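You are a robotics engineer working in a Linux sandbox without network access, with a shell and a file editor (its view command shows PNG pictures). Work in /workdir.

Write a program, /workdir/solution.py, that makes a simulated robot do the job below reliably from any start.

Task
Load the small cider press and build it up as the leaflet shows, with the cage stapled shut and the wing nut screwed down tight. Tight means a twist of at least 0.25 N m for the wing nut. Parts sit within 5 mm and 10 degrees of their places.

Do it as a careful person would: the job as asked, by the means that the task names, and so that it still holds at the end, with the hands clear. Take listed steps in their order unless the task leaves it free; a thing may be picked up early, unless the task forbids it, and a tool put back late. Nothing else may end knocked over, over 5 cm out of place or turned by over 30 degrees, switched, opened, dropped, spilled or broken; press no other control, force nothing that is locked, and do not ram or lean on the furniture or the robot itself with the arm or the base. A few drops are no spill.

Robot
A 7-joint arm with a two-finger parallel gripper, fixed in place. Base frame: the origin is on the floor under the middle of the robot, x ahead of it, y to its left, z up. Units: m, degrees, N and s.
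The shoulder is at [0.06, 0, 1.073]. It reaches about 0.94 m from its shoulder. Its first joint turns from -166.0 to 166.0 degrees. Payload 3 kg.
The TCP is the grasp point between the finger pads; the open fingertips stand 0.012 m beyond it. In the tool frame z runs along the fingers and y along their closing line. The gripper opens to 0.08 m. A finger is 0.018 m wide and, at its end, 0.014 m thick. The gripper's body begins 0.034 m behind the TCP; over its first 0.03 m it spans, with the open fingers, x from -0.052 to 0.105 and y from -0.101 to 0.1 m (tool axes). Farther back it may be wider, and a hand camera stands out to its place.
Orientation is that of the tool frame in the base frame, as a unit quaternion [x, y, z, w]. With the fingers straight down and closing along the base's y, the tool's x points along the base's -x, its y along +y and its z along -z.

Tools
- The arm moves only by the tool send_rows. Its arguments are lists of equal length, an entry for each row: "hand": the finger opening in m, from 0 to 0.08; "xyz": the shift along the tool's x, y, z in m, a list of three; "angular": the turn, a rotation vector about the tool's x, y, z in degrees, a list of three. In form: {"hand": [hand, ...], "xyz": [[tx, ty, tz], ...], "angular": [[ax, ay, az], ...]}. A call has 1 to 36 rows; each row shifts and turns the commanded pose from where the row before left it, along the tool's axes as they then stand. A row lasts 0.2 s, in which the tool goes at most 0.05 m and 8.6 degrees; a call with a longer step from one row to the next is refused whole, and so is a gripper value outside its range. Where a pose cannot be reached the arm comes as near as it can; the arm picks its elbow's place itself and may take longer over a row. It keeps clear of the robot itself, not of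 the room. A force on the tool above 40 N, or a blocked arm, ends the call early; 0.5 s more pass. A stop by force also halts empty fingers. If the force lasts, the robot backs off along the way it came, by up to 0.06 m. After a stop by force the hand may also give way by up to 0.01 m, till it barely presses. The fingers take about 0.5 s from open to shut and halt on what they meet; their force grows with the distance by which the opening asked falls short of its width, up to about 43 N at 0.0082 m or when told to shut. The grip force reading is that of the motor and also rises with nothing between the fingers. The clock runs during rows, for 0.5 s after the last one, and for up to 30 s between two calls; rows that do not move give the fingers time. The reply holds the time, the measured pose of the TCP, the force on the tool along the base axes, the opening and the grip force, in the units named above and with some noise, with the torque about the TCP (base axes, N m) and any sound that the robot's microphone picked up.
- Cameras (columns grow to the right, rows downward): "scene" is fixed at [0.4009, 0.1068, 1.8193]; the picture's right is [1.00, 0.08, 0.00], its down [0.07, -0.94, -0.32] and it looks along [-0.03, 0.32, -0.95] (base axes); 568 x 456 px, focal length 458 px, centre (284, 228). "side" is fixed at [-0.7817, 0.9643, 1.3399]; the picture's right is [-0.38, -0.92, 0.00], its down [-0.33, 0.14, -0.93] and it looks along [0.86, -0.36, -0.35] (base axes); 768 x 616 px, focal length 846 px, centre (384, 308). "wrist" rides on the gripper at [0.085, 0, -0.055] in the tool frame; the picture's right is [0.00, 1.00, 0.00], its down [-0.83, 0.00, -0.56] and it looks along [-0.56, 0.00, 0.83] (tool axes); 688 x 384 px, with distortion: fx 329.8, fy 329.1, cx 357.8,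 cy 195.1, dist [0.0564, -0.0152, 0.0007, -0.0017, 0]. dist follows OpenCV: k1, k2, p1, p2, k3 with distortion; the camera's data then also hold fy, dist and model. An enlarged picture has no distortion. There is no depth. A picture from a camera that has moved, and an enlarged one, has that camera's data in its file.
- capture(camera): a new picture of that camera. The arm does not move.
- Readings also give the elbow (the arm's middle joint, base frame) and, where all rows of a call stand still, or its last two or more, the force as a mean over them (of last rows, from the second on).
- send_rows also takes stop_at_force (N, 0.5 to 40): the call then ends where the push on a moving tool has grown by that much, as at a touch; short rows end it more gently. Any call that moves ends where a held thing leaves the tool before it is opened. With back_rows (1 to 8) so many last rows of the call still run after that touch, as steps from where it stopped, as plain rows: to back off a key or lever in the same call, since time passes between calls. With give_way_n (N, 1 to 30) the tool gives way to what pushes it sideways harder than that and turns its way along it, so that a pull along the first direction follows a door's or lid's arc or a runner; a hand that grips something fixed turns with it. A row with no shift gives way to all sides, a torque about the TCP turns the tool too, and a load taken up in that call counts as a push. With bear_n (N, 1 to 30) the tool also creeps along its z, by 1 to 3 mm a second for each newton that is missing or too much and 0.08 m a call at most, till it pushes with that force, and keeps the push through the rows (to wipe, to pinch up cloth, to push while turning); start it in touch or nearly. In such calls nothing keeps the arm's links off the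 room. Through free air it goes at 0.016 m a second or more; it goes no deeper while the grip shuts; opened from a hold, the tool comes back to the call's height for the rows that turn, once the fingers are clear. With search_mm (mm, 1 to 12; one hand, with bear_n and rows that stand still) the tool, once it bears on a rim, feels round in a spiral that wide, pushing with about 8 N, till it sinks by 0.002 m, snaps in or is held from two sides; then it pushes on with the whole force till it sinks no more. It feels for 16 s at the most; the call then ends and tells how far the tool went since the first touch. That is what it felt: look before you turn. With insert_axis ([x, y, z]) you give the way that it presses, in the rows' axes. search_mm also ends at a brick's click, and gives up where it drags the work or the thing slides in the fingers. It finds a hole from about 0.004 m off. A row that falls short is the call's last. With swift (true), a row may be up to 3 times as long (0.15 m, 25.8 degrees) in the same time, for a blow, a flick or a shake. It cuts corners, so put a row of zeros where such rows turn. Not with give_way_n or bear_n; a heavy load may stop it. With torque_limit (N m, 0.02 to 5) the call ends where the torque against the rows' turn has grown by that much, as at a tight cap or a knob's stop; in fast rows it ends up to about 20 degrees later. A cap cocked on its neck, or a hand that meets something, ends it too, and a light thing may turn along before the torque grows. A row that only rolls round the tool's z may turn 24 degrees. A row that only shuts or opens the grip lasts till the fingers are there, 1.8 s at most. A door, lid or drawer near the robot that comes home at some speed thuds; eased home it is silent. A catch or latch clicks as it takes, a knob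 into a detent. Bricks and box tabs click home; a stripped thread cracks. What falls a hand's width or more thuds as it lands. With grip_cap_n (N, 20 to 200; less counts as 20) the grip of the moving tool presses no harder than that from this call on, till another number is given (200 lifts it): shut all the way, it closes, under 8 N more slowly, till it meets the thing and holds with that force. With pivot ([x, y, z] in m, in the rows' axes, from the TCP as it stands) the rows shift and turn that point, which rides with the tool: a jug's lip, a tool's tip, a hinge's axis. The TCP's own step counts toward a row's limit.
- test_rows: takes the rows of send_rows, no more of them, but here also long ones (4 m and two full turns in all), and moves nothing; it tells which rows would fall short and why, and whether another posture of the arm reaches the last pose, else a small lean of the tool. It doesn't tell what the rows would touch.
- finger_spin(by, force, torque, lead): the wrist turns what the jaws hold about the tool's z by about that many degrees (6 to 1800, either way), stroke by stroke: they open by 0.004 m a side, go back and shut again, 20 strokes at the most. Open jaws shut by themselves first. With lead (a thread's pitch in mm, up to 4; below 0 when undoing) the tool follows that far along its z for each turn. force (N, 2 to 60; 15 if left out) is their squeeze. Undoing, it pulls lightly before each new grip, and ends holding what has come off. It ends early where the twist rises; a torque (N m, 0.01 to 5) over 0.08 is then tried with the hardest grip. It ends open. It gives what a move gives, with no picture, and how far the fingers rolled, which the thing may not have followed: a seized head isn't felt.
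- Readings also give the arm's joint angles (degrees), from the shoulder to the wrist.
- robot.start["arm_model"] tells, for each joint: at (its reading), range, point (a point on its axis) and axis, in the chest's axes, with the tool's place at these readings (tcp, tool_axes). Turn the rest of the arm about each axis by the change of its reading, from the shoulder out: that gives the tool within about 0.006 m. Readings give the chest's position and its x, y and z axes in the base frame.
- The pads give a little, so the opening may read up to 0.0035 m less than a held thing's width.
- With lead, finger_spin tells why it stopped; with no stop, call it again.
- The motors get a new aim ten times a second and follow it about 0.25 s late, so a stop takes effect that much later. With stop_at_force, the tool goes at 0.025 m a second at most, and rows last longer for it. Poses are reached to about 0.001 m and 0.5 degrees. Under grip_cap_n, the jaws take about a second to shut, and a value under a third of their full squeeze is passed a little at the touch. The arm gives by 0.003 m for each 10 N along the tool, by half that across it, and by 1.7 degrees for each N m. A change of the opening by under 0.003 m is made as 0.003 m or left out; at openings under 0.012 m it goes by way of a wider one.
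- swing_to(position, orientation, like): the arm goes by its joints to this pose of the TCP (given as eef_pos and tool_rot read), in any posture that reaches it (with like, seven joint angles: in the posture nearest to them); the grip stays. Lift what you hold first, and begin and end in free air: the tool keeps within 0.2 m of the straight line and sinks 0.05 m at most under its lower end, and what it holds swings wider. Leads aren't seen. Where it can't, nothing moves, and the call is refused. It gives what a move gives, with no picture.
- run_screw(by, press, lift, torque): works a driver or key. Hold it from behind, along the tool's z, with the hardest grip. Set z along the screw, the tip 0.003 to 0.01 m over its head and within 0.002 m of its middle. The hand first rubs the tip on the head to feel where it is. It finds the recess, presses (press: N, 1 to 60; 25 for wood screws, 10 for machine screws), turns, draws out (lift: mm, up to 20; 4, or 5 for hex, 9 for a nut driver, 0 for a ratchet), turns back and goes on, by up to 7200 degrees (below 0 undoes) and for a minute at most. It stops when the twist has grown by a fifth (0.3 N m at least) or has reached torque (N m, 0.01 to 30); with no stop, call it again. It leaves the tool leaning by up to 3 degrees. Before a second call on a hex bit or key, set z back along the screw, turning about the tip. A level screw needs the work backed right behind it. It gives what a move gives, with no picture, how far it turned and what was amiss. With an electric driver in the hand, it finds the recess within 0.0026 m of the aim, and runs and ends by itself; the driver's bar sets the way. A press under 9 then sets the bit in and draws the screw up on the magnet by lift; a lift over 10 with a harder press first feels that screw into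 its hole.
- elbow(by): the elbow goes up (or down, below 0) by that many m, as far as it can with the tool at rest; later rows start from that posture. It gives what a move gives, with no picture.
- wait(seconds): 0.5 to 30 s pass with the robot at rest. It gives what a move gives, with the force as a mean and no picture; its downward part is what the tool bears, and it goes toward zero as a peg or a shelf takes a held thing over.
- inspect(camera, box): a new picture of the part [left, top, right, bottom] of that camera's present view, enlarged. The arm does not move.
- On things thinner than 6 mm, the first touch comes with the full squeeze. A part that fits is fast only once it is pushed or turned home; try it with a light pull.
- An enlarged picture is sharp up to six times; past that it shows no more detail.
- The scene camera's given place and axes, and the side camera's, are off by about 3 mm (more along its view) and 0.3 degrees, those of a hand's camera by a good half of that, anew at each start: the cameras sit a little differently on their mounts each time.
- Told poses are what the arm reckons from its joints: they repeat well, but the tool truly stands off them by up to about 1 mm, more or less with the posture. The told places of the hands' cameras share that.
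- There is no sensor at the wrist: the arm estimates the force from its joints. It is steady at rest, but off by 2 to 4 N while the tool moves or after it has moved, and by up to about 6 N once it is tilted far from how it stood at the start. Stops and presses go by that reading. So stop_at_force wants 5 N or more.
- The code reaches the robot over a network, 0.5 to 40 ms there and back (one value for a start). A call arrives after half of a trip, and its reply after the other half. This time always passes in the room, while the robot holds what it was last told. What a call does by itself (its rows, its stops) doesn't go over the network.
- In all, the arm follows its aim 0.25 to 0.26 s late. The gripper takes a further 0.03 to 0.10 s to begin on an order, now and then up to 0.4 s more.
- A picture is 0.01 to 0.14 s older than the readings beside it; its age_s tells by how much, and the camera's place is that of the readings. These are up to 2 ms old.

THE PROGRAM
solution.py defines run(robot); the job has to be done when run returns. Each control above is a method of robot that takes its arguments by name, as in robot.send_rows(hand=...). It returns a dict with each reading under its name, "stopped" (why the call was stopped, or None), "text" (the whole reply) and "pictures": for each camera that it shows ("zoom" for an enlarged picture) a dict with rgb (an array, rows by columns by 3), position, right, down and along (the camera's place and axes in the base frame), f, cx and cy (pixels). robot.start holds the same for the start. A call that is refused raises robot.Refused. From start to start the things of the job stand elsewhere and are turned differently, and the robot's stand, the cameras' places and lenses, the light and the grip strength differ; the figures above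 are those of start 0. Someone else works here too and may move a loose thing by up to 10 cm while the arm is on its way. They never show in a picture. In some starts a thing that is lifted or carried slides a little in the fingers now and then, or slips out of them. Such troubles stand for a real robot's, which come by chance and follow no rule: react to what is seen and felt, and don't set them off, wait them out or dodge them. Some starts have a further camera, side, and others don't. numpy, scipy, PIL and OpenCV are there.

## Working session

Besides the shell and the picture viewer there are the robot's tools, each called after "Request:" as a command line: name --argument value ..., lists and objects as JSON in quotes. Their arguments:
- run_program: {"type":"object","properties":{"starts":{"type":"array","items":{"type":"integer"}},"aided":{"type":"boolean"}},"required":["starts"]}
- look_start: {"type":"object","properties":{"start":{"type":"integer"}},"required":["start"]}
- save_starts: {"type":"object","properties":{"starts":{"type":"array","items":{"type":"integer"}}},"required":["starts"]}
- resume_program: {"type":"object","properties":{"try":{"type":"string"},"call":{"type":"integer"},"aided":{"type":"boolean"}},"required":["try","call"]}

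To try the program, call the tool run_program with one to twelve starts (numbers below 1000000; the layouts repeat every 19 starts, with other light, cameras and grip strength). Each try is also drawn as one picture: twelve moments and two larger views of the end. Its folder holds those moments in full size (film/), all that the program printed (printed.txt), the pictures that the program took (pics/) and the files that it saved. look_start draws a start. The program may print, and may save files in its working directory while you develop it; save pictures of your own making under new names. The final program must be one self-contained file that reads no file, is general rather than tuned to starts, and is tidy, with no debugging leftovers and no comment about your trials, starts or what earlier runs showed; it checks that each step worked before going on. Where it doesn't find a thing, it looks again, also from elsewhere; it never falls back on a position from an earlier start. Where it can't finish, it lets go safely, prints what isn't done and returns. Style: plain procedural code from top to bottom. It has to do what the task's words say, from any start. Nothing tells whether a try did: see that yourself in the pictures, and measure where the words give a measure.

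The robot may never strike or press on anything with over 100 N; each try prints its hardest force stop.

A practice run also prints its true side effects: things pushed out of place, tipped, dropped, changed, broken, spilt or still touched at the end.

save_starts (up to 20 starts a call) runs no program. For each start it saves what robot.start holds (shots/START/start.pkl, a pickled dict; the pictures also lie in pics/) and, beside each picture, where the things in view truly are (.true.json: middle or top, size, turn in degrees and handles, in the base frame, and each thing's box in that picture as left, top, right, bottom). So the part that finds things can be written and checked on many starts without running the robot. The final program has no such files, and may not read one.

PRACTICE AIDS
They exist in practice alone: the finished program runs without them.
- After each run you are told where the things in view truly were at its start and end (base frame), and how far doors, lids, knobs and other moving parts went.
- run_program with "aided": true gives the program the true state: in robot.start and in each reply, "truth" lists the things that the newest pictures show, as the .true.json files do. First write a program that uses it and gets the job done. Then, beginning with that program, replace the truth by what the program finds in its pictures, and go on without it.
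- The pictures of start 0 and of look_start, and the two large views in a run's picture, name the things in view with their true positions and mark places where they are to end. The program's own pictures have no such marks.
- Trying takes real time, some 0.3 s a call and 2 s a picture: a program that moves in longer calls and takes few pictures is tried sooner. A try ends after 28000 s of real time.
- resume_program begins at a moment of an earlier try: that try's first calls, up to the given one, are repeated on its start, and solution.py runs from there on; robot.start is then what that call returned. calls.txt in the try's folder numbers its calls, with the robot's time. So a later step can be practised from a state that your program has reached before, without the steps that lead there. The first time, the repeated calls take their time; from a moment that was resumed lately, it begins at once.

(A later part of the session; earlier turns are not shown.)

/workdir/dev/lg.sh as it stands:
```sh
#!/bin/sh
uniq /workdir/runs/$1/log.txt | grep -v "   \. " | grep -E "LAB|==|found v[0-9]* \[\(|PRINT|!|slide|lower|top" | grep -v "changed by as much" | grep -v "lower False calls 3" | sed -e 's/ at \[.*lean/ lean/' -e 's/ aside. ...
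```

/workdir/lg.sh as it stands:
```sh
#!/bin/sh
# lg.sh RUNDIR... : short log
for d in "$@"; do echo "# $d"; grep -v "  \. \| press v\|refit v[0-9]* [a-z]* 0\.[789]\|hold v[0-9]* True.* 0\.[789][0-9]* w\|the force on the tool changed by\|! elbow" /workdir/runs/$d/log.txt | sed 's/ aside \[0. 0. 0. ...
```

View /workdir/a.png

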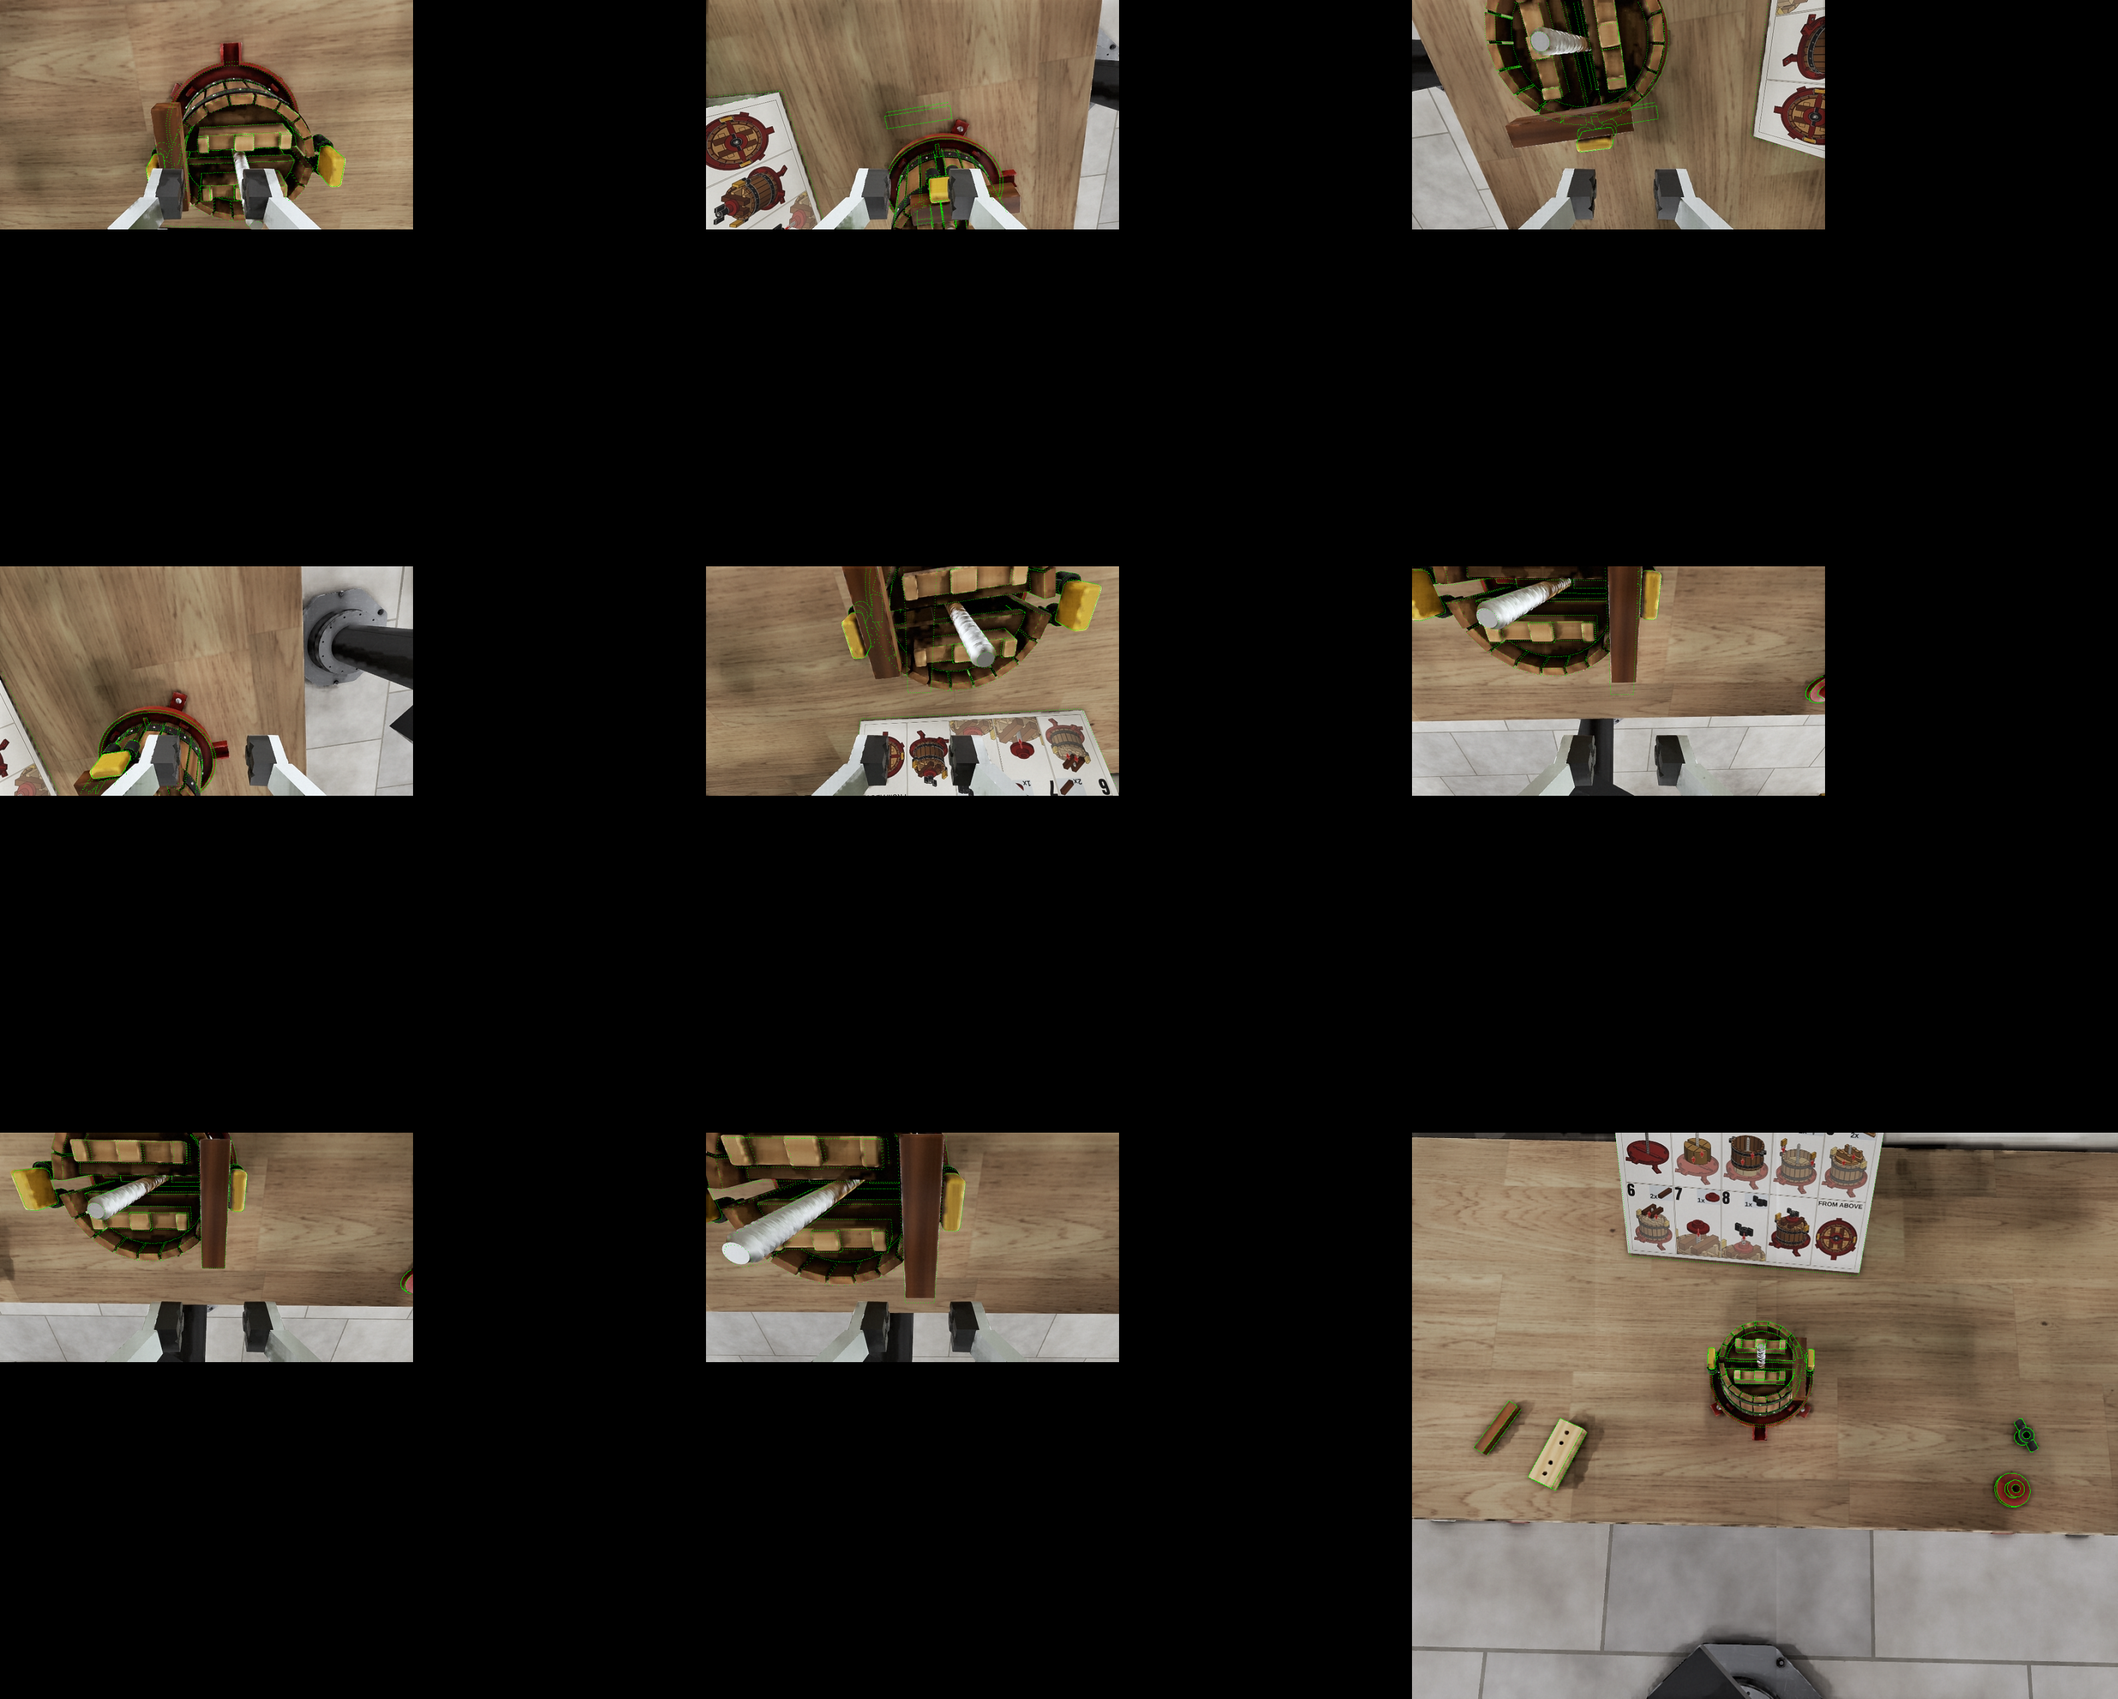

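```bash
cd /workdir && uniq runs/072_start10/log.txt | awk -F'[][ ]' '($2>=270 && $2<=274) || ($2>=341 && $2<=347)' | cut -c1-140; dev/lg.sh 072_start2 | sed -n 3,14p
```

```text
[270 458s] refit v62 block 0.96 [-0.4  1.1 -5.4] [1.1 0.4 0.1]
[271 459s]   . 7 rows err [-0.4  0.2 -0.3] 0.1 z 159.1 F [ 0.2 -1.3  1.5] M [ 0.29 -0.04  0.11] w 0.0311 q [  35   22    4  116   -1   37 -1
[272 461s]   . 1 rows err [-0.4  0.1 -0.3] 0.1 z 159.1 F [ 0.27 -1.48  1.49] M [ 0.3  -0.03  0.12] w 0.0191 q [  35   22    4  116   -1   37
[273 462s]   . 1 rows err [-0.4  0.2 -0.3] 0.1 z 159.1 F [ 0.32 -1.47  1.46] M [ 0.32 -0.03  0.11] w 0.0322 q [  35   22    4  116   -1   37
[274 463s]   . 3 rows err [-0.1  0.   0.1] 0.1 z 177.1 F [-1.3 -1.5  1. ] M [ 0.18 -0.06 -0.28] w 0.0322 q [  35   21    4  116   -1   39 -1
[274 469s] == look round ['block'] t 444.5
[341 615s] refit v77 block 0.96 [ 0.3  0.8 -3.8] [ 2.1 -0.1  0. ]
[342 617s]   . 7 rows err [ 0.7 -0.   0.7] 0.3 z 160.6 F [-0.7 -1.   2.1] M [ 0.12 -0.2   0.14] w 0.0322 q [  36   22    3  116   -2   37 -1
[343 617s]   . 2 rows err [-0.6  0.2  0.7] 0.3 z 160.6 F [-0.1 -1.   0.3] M [ 0.16 -0.1   0.02] w 0.0322 q [  36   22    3  116   -2   37 -1
[344 618s]   . 2 rows err [ 0.2 -0.5 -0.5] 0.2 z 159.4 F [-0.7 -1.  -0.1] M [ 0.17 -0.13 -0.02] w 0.0322 q [  36   22    3  116   -2   37 -1
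[345 619s]   . 1 rows err [ 0.2 -0.5 -0.5] 0.2 z 159.4 F [-0.71 -1.08 -0.12] M [ 0.17 -0.13 -0.02] w 0.0191 q [  36   22    3  116   -2   37
[346 621s]   . 1 rows err [ 0.2 -0.5 -0.5] 0.2 z 159.4 F [-0.72 -1.04 -0.13] M [ 0.18 -0.15 -0.02] w 0.0322 q [  36   22    3  116   -2   37
[347 621s]   . 3 rows err [ 0.2 -0.8 -0.4] 0.2 z 176.6 F [-0.4 -0.1  0. ] M [ 0.09 -0.06 -0.32] w 0.0322 q [  36   21    4  116   -2   39 -1
[347 628s] == look round ['block'] t 601.4
[52 104s] PRINT bundle True [0.1 1.1 0. ] -0.2
[52 104s] == pick bundle [0.921, 0.022, 0.771] lean 24 skew (0, 0) cost 2.5
[73 138s]   ! send_rows {'stop_at_force': 10} ['stopped in row 2: the held thing left the tool']
[74 139s] lower False calls 9
[74 139s] == look round ['bundle']
[78 144s] PRINT bundle False [-0.8  7.7  0. ] -4.6
[78 144s] found v17 [('bundle', [0.592, -0.382, 0.815], -140, False_)]
[78 145s] == pick bundle [0.592, -0.382, 0.815] lean 17 skew (0, 0) cost 1.8
[95 168s] PRINT bundle True [-0.1  2.8  0. ] -0.1
[95 176s] == pick cage [0.564, -0.534, 0.786] lean 60 skew (0, 0) cost 3.0
[116 219s] PRINT cage True [ 0.1 -0.   0. ] -0.0
[116 223s] == pick cage [0.728, -0.382, 0.786] lean 0 skew (0, 0) cost 0.5
```

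```bash
cd /workdir; wc -l src/*.py; cat mk.sh
```

```text
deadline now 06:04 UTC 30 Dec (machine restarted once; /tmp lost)
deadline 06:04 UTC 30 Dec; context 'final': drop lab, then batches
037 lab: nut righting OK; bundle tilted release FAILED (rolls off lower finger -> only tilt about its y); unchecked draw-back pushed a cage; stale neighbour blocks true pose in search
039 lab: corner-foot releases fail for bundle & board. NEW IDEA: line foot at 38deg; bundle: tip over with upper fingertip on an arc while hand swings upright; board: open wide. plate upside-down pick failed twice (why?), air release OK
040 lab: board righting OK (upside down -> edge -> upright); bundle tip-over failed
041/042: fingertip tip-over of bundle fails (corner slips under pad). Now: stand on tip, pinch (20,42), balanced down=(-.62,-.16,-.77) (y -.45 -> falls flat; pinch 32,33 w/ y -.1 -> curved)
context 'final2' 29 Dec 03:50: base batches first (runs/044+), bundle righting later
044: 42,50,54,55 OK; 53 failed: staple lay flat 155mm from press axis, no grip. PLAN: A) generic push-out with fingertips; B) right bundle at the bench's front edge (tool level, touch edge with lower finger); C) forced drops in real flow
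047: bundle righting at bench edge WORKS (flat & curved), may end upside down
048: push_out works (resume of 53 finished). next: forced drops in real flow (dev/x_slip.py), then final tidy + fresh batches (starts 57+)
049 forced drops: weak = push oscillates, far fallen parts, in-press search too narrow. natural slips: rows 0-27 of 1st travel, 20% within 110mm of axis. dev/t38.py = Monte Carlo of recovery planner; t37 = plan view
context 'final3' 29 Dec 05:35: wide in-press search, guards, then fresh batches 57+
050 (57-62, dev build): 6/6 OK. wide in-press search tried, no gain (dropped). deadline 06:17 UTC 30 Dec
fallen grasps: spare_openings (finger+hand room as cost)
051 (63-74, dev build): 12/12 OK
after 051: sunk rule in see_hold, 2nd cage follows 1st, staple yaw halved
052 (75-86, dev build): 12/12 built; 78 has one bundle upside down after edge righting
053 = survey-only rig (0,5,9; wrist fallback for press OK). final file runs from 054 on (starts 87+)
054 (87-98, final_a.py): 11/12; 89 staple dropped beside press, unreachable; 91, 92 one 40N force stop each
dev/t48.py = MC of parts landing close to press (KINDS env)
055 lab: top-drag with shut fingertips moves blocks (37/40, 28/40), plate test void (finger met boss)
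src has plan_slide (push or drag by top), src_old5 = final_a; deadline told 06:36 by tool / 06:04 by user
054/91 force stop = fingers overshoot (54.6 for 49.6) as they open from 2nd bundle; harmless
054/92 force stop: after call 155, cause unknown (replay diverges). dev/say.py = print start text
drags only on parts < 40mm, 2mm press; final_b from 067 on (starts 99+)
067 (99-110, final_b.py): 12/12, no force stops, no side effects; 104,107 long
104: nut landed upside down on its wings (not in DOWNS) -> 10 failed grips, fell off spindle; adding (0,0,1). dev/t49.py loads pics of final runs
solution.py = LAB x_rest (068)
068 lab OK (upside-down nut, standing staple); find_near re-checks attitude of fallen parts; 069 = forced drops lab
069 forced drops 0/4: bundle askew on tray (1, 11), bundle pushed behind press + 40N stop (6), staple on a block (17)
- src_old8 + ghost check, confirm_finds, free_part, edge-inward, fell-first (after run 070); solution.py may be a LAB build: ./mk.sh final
    19 src/a_head.py
   249 src/b_shapes.py
   373 src/c_arm.py
   209 src/d_vision.py
   204 src/e_find.py
   483 src/f_plan.py
   273 src/g_look.py
   298 src/h_handle.py
   107 src/i_run.py
  2215 total
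#!/bin/sh
# mk.sh [extra dev files]: solution.py = src + trace + extras ; mk.sh final: src only
cd /workdir
if [ "$1" = final ]; then cat src/*.py > solution.py; else cat src/*.py dev/trace.py "$@" > solution.py; fi
python3 -m py_compile solution.py && wc -l solution.py
```

```bash
cd /workdir; cat src/h_handle.py
```

```text
# ---------------------------------------------------------------- picking up and setting down

GRIP = dict(bundle=25)
FITS_TO = dict(cage='cage', staple='cage', board='cage', block='board')
NUDGES = [(0, 0, 0), (0, 0, 0), (0, 1.5, 0), (0, -1.5, 0), (1.8, 0, 0), (-1.8, 0, 0)]
DOWN_WITHIN = dict(bundle=2, cage=1.5, staple=3.3, board=2, block=2.5, plate=3.3, nut=3.3)  # mm above its place, at the first try


def rise(w, height):
    """Go straight up, with care while the fingers are still beside something."""
    top = raised(w['aim'], height)
    return move(w, [raised(w['aim'], min(height, 0.025))], 0.006, stop_at_force=15) and (height <= 0.025 or move(w, [top], 0.02))


def holding(w):
    """Whether the fingers still hold their part. If they don't, it is taken as lost below them."""
    thing = w['held']
    if thing and (w['width'] < 0.4 * thing['grasp']['width'] or 'left the tool' in str(w['stopped'])):
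        pose = w['tool'] @ thing['in_hand']
        thing.update(pose=shift(*pose[:2, 3], BENCH) @ turn(z=yaw_of(pose)), lost=True)
        w.update(held=None, dropped=True)
        set_fingers(w, 0.03)
    return w['held'] is not None


def reach_for(w, pick):
    """Bring the open fingers round a part, looking twice on the way. Returns False if it has moved or something is in the way."""
    thing, planned = pick['thing'], tool_for(pick)
    if not travel(w, raised(planned, 0.07)):
        pick['grasp']['cost'] += 2
        return False
    set_fingers(w, pick['opening'])
    for height in (0.028, 0):
        if not find_near(w, wrist_view(w), thing):
            pick['grasp']['cost'] += 2 * fallen(thing)
            return False
        distance, angle = apart(planned, tool_for(pick))
        if distance > 0.007 or angle > 7:
            return False
        if not move(w, [raised(tool_for(pick), max(height, 0.022)), raised(tool_for(pick), height)], 0.005, stop_at_force=12):
            pick['grasp']['cost'] += 2
            thing['lost'] = w['dropped']
            return False
    settle(w)
    return True


def roll_block(block):
    """Take a block to lie a quarter turn further round: its 18 and 20 mm sides look alike, but the fingers tell them apart."""
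    x, y, z = down_of(block)
    rest = resting('block', (0, np.sign(y), 0) if abs(y) > 0.5 else UPRIGHT if abs(x) > 0.5 else (1, 0, 0))
    angle = yaw_of(block['pose'] @ inverse(rest)) + 90 if abs(y) > 0.5 else yaw_of(block['pose'] @ turn(z=90)) - 90
    block['pose'] = shift(*middle_of(block)[:2], BENCH) @ turn(z=angle) @ rest


def pick_up(w, pick):
    """Grip a part and lift it. Returns False, with empty fingers, if that fails."""
    thing, grasp = pick['thing'], pick['grasp']
    if reach_for(w, pick):
        set_fingers(w, 0, grip_cap_n=GRIP.get(thing['kind'], 200))
        unsure = thing['kind'] == 'block' and (w['dropped'] or fallen(thing))
        if unsure and (w['width'] > 0.0184) != (grasp['width'] > 0.019) and w['width'] > 0.015:
            roll_block(thing)
        elif abs(w['width'] - grasp['width']) < 0.005:
            thing.update(in_hand=inverse(w['tool']) @ gripped(thing, grasp, pick['skew']), grasp=grasp, placed=False)
            thing['in_hand'][1, 3] = inverse(grasp['pose'])[1, 3]
            w['held'] = thing
            way = [shift(*pick['aside'] * share) @ raised(w['aim'], 0.003) for share in (0, 1)]
            move(w, way + [raised(way[-1], 0.03)], 0.006)
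            if holding(w):
                see_hold(w, wrist_view(w))
            return holding(w)
        else:
            grasp['cost'] += 1
            thing['lost'] = True
        set_fingers(w, pick['opening'])
    rise(w, max(0.005, tool_for(pick)[2, 3] + 0.07 - w['aim'][2, 3]))
    return False


def adapted(w, kind, goal):
    """A part's goal in the press, made to suit the parts that it fits to as they were seen. A staple has some play in its eyes."""
    poses = [inverse(goal) @ thing['pose'] for thing in w['things'] if thing['kind'] == FITS_TO.get(kind) and thing.get('placed')]
    if kind in ('staple', 'block'):
        x, y = (EYE_X, EYE_Y) if kind == 'staple' else (PLACES['block'][0], 25)
        ends = [min(apply(pose, np.array([[-x, y, 0], [x, y, 0]]) * MM), key=lambda p: abs(p[0])) for pose in poses]
        low, high = sorted(ends, key=lambda p: p[1])
        middle, (across, along, _) = (low + high) / 2, high - low
        angle = -np.degrees(np.arctan2(across, along))
        if kind == 'staple':
            return goal @ shift(*middle[:2]) @ turn(z=angle - np.clip(angle / 2, -3, 3))
        return goal @ shift(middle[0]) @ turn(z=angle)
    if kind == 'board':
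        cage = min(poses, key=lambda pose: abs(yaw_of(pose)))
        return goal @ shift(0.7 * cage[0, 3], 0.5 * cage[1, 3] + 0.5 * MM)
    return set_down_pose(w, kind, goal) @ shift(0.6 * poses[0][0, 3] if poses else 0)


def lower(w, goal_now, way, at_press):
    """Carry the held part along a way in, to the pose that goal_now gives, till it bears.

    Where it bears too soon, it is lifted, looked at and tried again a little
    to one side. Returns whether it got all the way down.
    """
    thing = w['held']

    def tool_at(offset, nudge=(0, 0, 0)):
        goal = goal_now()
        return shift(*turn(z=yaw_of(goal))[:3, :3] @ np.add(offset, nudge) * MM) @ goal @ inverse(thing['in_hand'])

    for attempt, nudge in enumerate(NUDGES):
        for _ in range(3):
            if not (travel(w, tool_at(way[0])) and holding(w)):
                return False
            view = wrist_view(w)
            if not see_hold(w, view):
                return False
            if at_press:
                see_press(w, view, FITS_TO.get(thing['kind']))
            distance, angle = apart(w['aim'], tool_at(way[0]))
            if distance < 0.006 and angle < 6:
                break
        top = tool_at(way[0])
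        if clearance([(HAND, tool_at((0, 0, 0)))], obstacles_of(w)) < 0.001:
            return False
        if move(w, [tool_at(offset, nudge) for offset in way], 0.004, stop_at_force=10):
            settle(w)
            move(w, [tool_at((*way[-1][:2], -3), nudge)], 0.0025, stop_at_force=8)
        if not holding(w):
            return False
        above = (w['tool'] - tool_at((0, 0, 0)))[2, 3]
        if above < (DOWN_WITHIN[thing['kind']] + 0.3 * attempt + 3 * (not at_press)) * MM:
            if at_press and thing['kind'] == 'cage':
                move(w, [tool_at((0, 0, max(above, 0) / MM + 0.4))], 0.001, stop_at_force=8)
            return True
        move(w, [raised(w['aim'], 0.004), top], 0.005, stop_at_force=15)
    return False


def let_go(w, rolls=False):
    """Open the fingers and take the hand up, first drawing it back if the part is to roll over or lies above the fingers."""
    thing = w['held']
    thing['pose'], w['held'] = w['tool'] @ thing['in_hand'], None
    opening = roll_opening(thing['kind'], w['width']) if rolls else release_opening(w['width'])
    if rolls and bench_room(w['aim'], opening) < 0.001:
        send(w, [raised(w['aim'], 0.002 - bench_room(w['aim'], opening))])
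    set_fingers(w, opening)
    if rolls:
        move(w, [w['aim'] @ shift(z=-DRAW_BACK)], 0.004, stop_at_force=12)
    elif thing['grasp']['pinch']:
        ways = [w['aim'] @ shift(z=-back) for back in (0, 0.01, 0.02, 0.03, 0.045)]
        clear = [tool for tool in ways if column_room(gripper(tool, w['opening'] + 0.002), [body(thing)], 0.001, 0.001) >= 0.001]
        move(w, (clear + ways[-1:])[:1], 0.005, stop_at_force=12)
    rise(w, 0.07)


def put_at_edge(w, tool):
    """Stand the held bundle on the bench's edge. The lower finger feels for that edge, starting from a pose just beyond it."""
    thing = w['held']
    if not (travel(w, raised(tool, 0.09)) and holding(w)):
        return
    if move(w, [raised(tool, 0.005)], 0.006, stop_at_force=10) and not move(w, [w['aim'] @ shift(z=0.025)], 0.003, stop_at_force=7):
        free = w['aim'] @ shift(z=-0.001)
        move(w, [free, raised(free, -0.006)], 0.002, stop_at_force=6)
        if holding(w):
            thing.update(pose=w['tool'] @ thing['in_hand'], lost=True)
            w['held'] = None
            set_fingers(w, 0.075)
    move(w, [w['aim'] @ shift(z=-0.005 if holding(w) else -0.035)], 0.005, stop_at_force=12)
    rise(w, 0.09)


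def put_on_bench(w, spot):
    """Set the held part down at a pose outside the press. Returns whether the hand is empty."""
    thing = w['held']
    if hangs_over(spot @ inverse(thing['in_hand'])):
        put_at_edge(w, spot @ inverse(thing['in_hand']))
    elif lower(w, lambda: spot, WAYS_IN['staple'] if thing['kind'] == 'staple' else [(0, 0, 22), (0, 0, 6)], False):
        rolls = thing['grasp']['pinch'] and comes_to_rest(thing['kind'], -spot[2:3, :3])[0] @ -spot[2, :3] < 0.99
        let_go(w, rolls)
        thing.update(pose=spot, lost=rolls)
        if not rolls:
            find_near(w, wrist_view(w), thing)
    return not holding(w)


def slide_out(w, thing):
    """Push or draw a part that cannot be gripped where it lies into the open. Returns whether there is a way to."""
    slide = plan_slide(w, thing) if on_bench(w, thing) else None
    if slide is None or not travel(w, raised(slide[0], 0.09)):
        return False
    first, way, drawn = slide
    set_fingers(w, 0)
    ready = move(w, [raised(first, 0.004 * drawn)], 0.006, stop_at_force=10)
    if ready and (not drawn or not move(w, [raised(first, -0.007)], 0.002, stop_at_force=6)):
        first = raised(w['aim'], -0.002 * drawn)
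        move(w, [first, shift(*way) @ first], 0.005, stop_at_force=12)
        if not drawn:
            move(w, [shift(*-0.004 * unit(way)) @ w['aim']], 0.004)
    rise(w, 0.09)
    set_fingers(w, 0.03)
    thing['lost'] = w['dropped'] = True
    return True


def present_grasp(w):
    return dict(w['held']['grasp'], pose=inverse(w['held']['in_hand']))


def put_in_press(w):
    """Put the held part into a free place and see that it sits there. Returns whether the hand is empty."""
    thing, kind, grasp = w['held'], w['held']['kind'], w['held']['grasp']
    distance, angle = apart(grasp['pose'], inverse(thing['in_hand']))
    held_by = grasp if distance < 0.003 and angle < 4.5 else present_grasp(w)
    goal = best_goal(w, thing, held_by, free_places(w, kind), state_of(w['chain'], w['aim'], w['joints']))[1]
    if goal is None:
        return False
    place = inverse(w['press']['pose']) @ goal
    if not lower(w, lambda: adapted(w, kind, w['press']['pose'] @ place), WAYS_IN[kind], True):
        grasp['cost'] += 1
        return not holding(w)
    let_go(w)
    thing.update(pose=adapted(w, kind, w['press']['pose'] @ place), placed=kind != 'nut')
    if kind == 'nut':
        return True
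    view = wrist_view(w)
    see_press(w, view)
    thing['lost'] = not shows(w, view, thing, 0.18)
    thing['placed'] = not thing['lost'] and sits_at(thing, w['press']['pose'] @ place)
    return True


# ---------------------------------------------------------------- the wing nut

PITCH, NUT_SEAT = 1.75 * MM, (FLOOR + 135) * MM
TWIST = 0.6  # as the arm reads it; well over what is asked, since the reading is rough
LEAD = 30  # the fingers take the hub this far round towards the wings, which they push once the hub slips


def see_nut(w, nut):
    """Open the fingers wide of the wings and place the nut on the spindle. Returns how far it stands above the plate."""
    set_fingers(w, 0.068)
    view = wrist_view(w)
    see_press(w, view)
    shape, others = SHAPES['nut'], others_in_view(w, nut)
    black = (likeness(view, 'nut') - 0.3) * ~silhouette(view, view['hand'])
    poses = [shift(*w['press']['pose'][:2, 3], nut['pose'][2, 3]) @ turn(z=yaw_of(nut['pose']) + angle) for angle in range(-90, 90, 3)]
    pose = max(poses, key=lambda pose: black[silhouette(view, [(shape, pose)])].sum())
    nut['pose'] = fit(view, shape, pose, others, (0.3, 0.3, 2, 0.01, 0.01, 2), SPREADS[1:])
    nut['lost'] = edge_support(view, *body(nut), others) < 0.4
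    return nut['pose'][2, 3] - BENCH - NUT_SEAT


def grip_nut(w, nut):
    """Roll the open hand back round the nut, to where a stroke begins, and close it. Returns whether it holds the hub."""
    back = (w['joints'][6] + yaw_of(w['aim']) - yaw_of(nut['pose']) + LEAD - FIRST_ROLL + 45) % 180 + FIRST_ROLL - 45 - w['joints'][6]
    tool = tool_pose(apply(nut['pose'], [0, 0, 0.016]), yaw_of(w['aim']))
    send(w, [tool @ turn(z=angle) for angle in np.linspace(0, back, int(abs(back) / 22) + 2)])
    settle(w)
    set_fingers(w, 0)
    return abs(w['width'] - 0.026) < 0.005


def tighten(w, idle):
    """Turn on in small steps, reading the twist at rest. Returns whether the nut is tight."""
    for _ in range(10):
        send(w, [w['aim'] @ turn(z=2.5)] * 3)
        if w['moment'][2] - idle > TWIST:
            return True
    return False


def screw_down(w, nut):
    """Run the nut, which has been set on the spindle, down in half turns and tighten it."""
    point, idle, tight = apply(nut['pose'], [0, 0, 0.016]), [0.0], False
    tool = tool_pose(point, bearing(w['chain'], point)[0] + 225)
    require(travel(w, raised(tool, 0.05)), 'the wing nut cannot be reached')
    set_fingers(w, 0.068)
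    move(w, [tool], 0.008, stop_at_force=12)
    for _ in range(26):
        gap = see_nut(w, nut)
        if tight or nut['lost']:
            break
        if not grip_nut(w, nut):
            continue
        in_hand, near = inverse(w['tool']) @ nut['pose'], gap < 0.0014
        start = raised(w['aim'], -0.001 if gap > 0.0095 else 0)  # a light push, for the thread to take
        angles = np.arange(0, LAST_ROLL - w['joints'][6], 5 if near else 15)[1:]
        if send(w, [start @ turn(z=angle) @ shift(z=PITCH * angle / 360) for angle in angles], torque_limit=0.45):
            idle.append(w['moment'][2])
        elif gap < 0.003:
            tight = tighten(w, np.median(idle))
        nut['pose'] = w['tool'] @ in_hand
    nut['placed'] = tight and gap < 0.002 and not nut['lost']
    rise(w, 0.07)
    require(nut['placed'] or nut['lost'], 'the wing nut is not tight')
```

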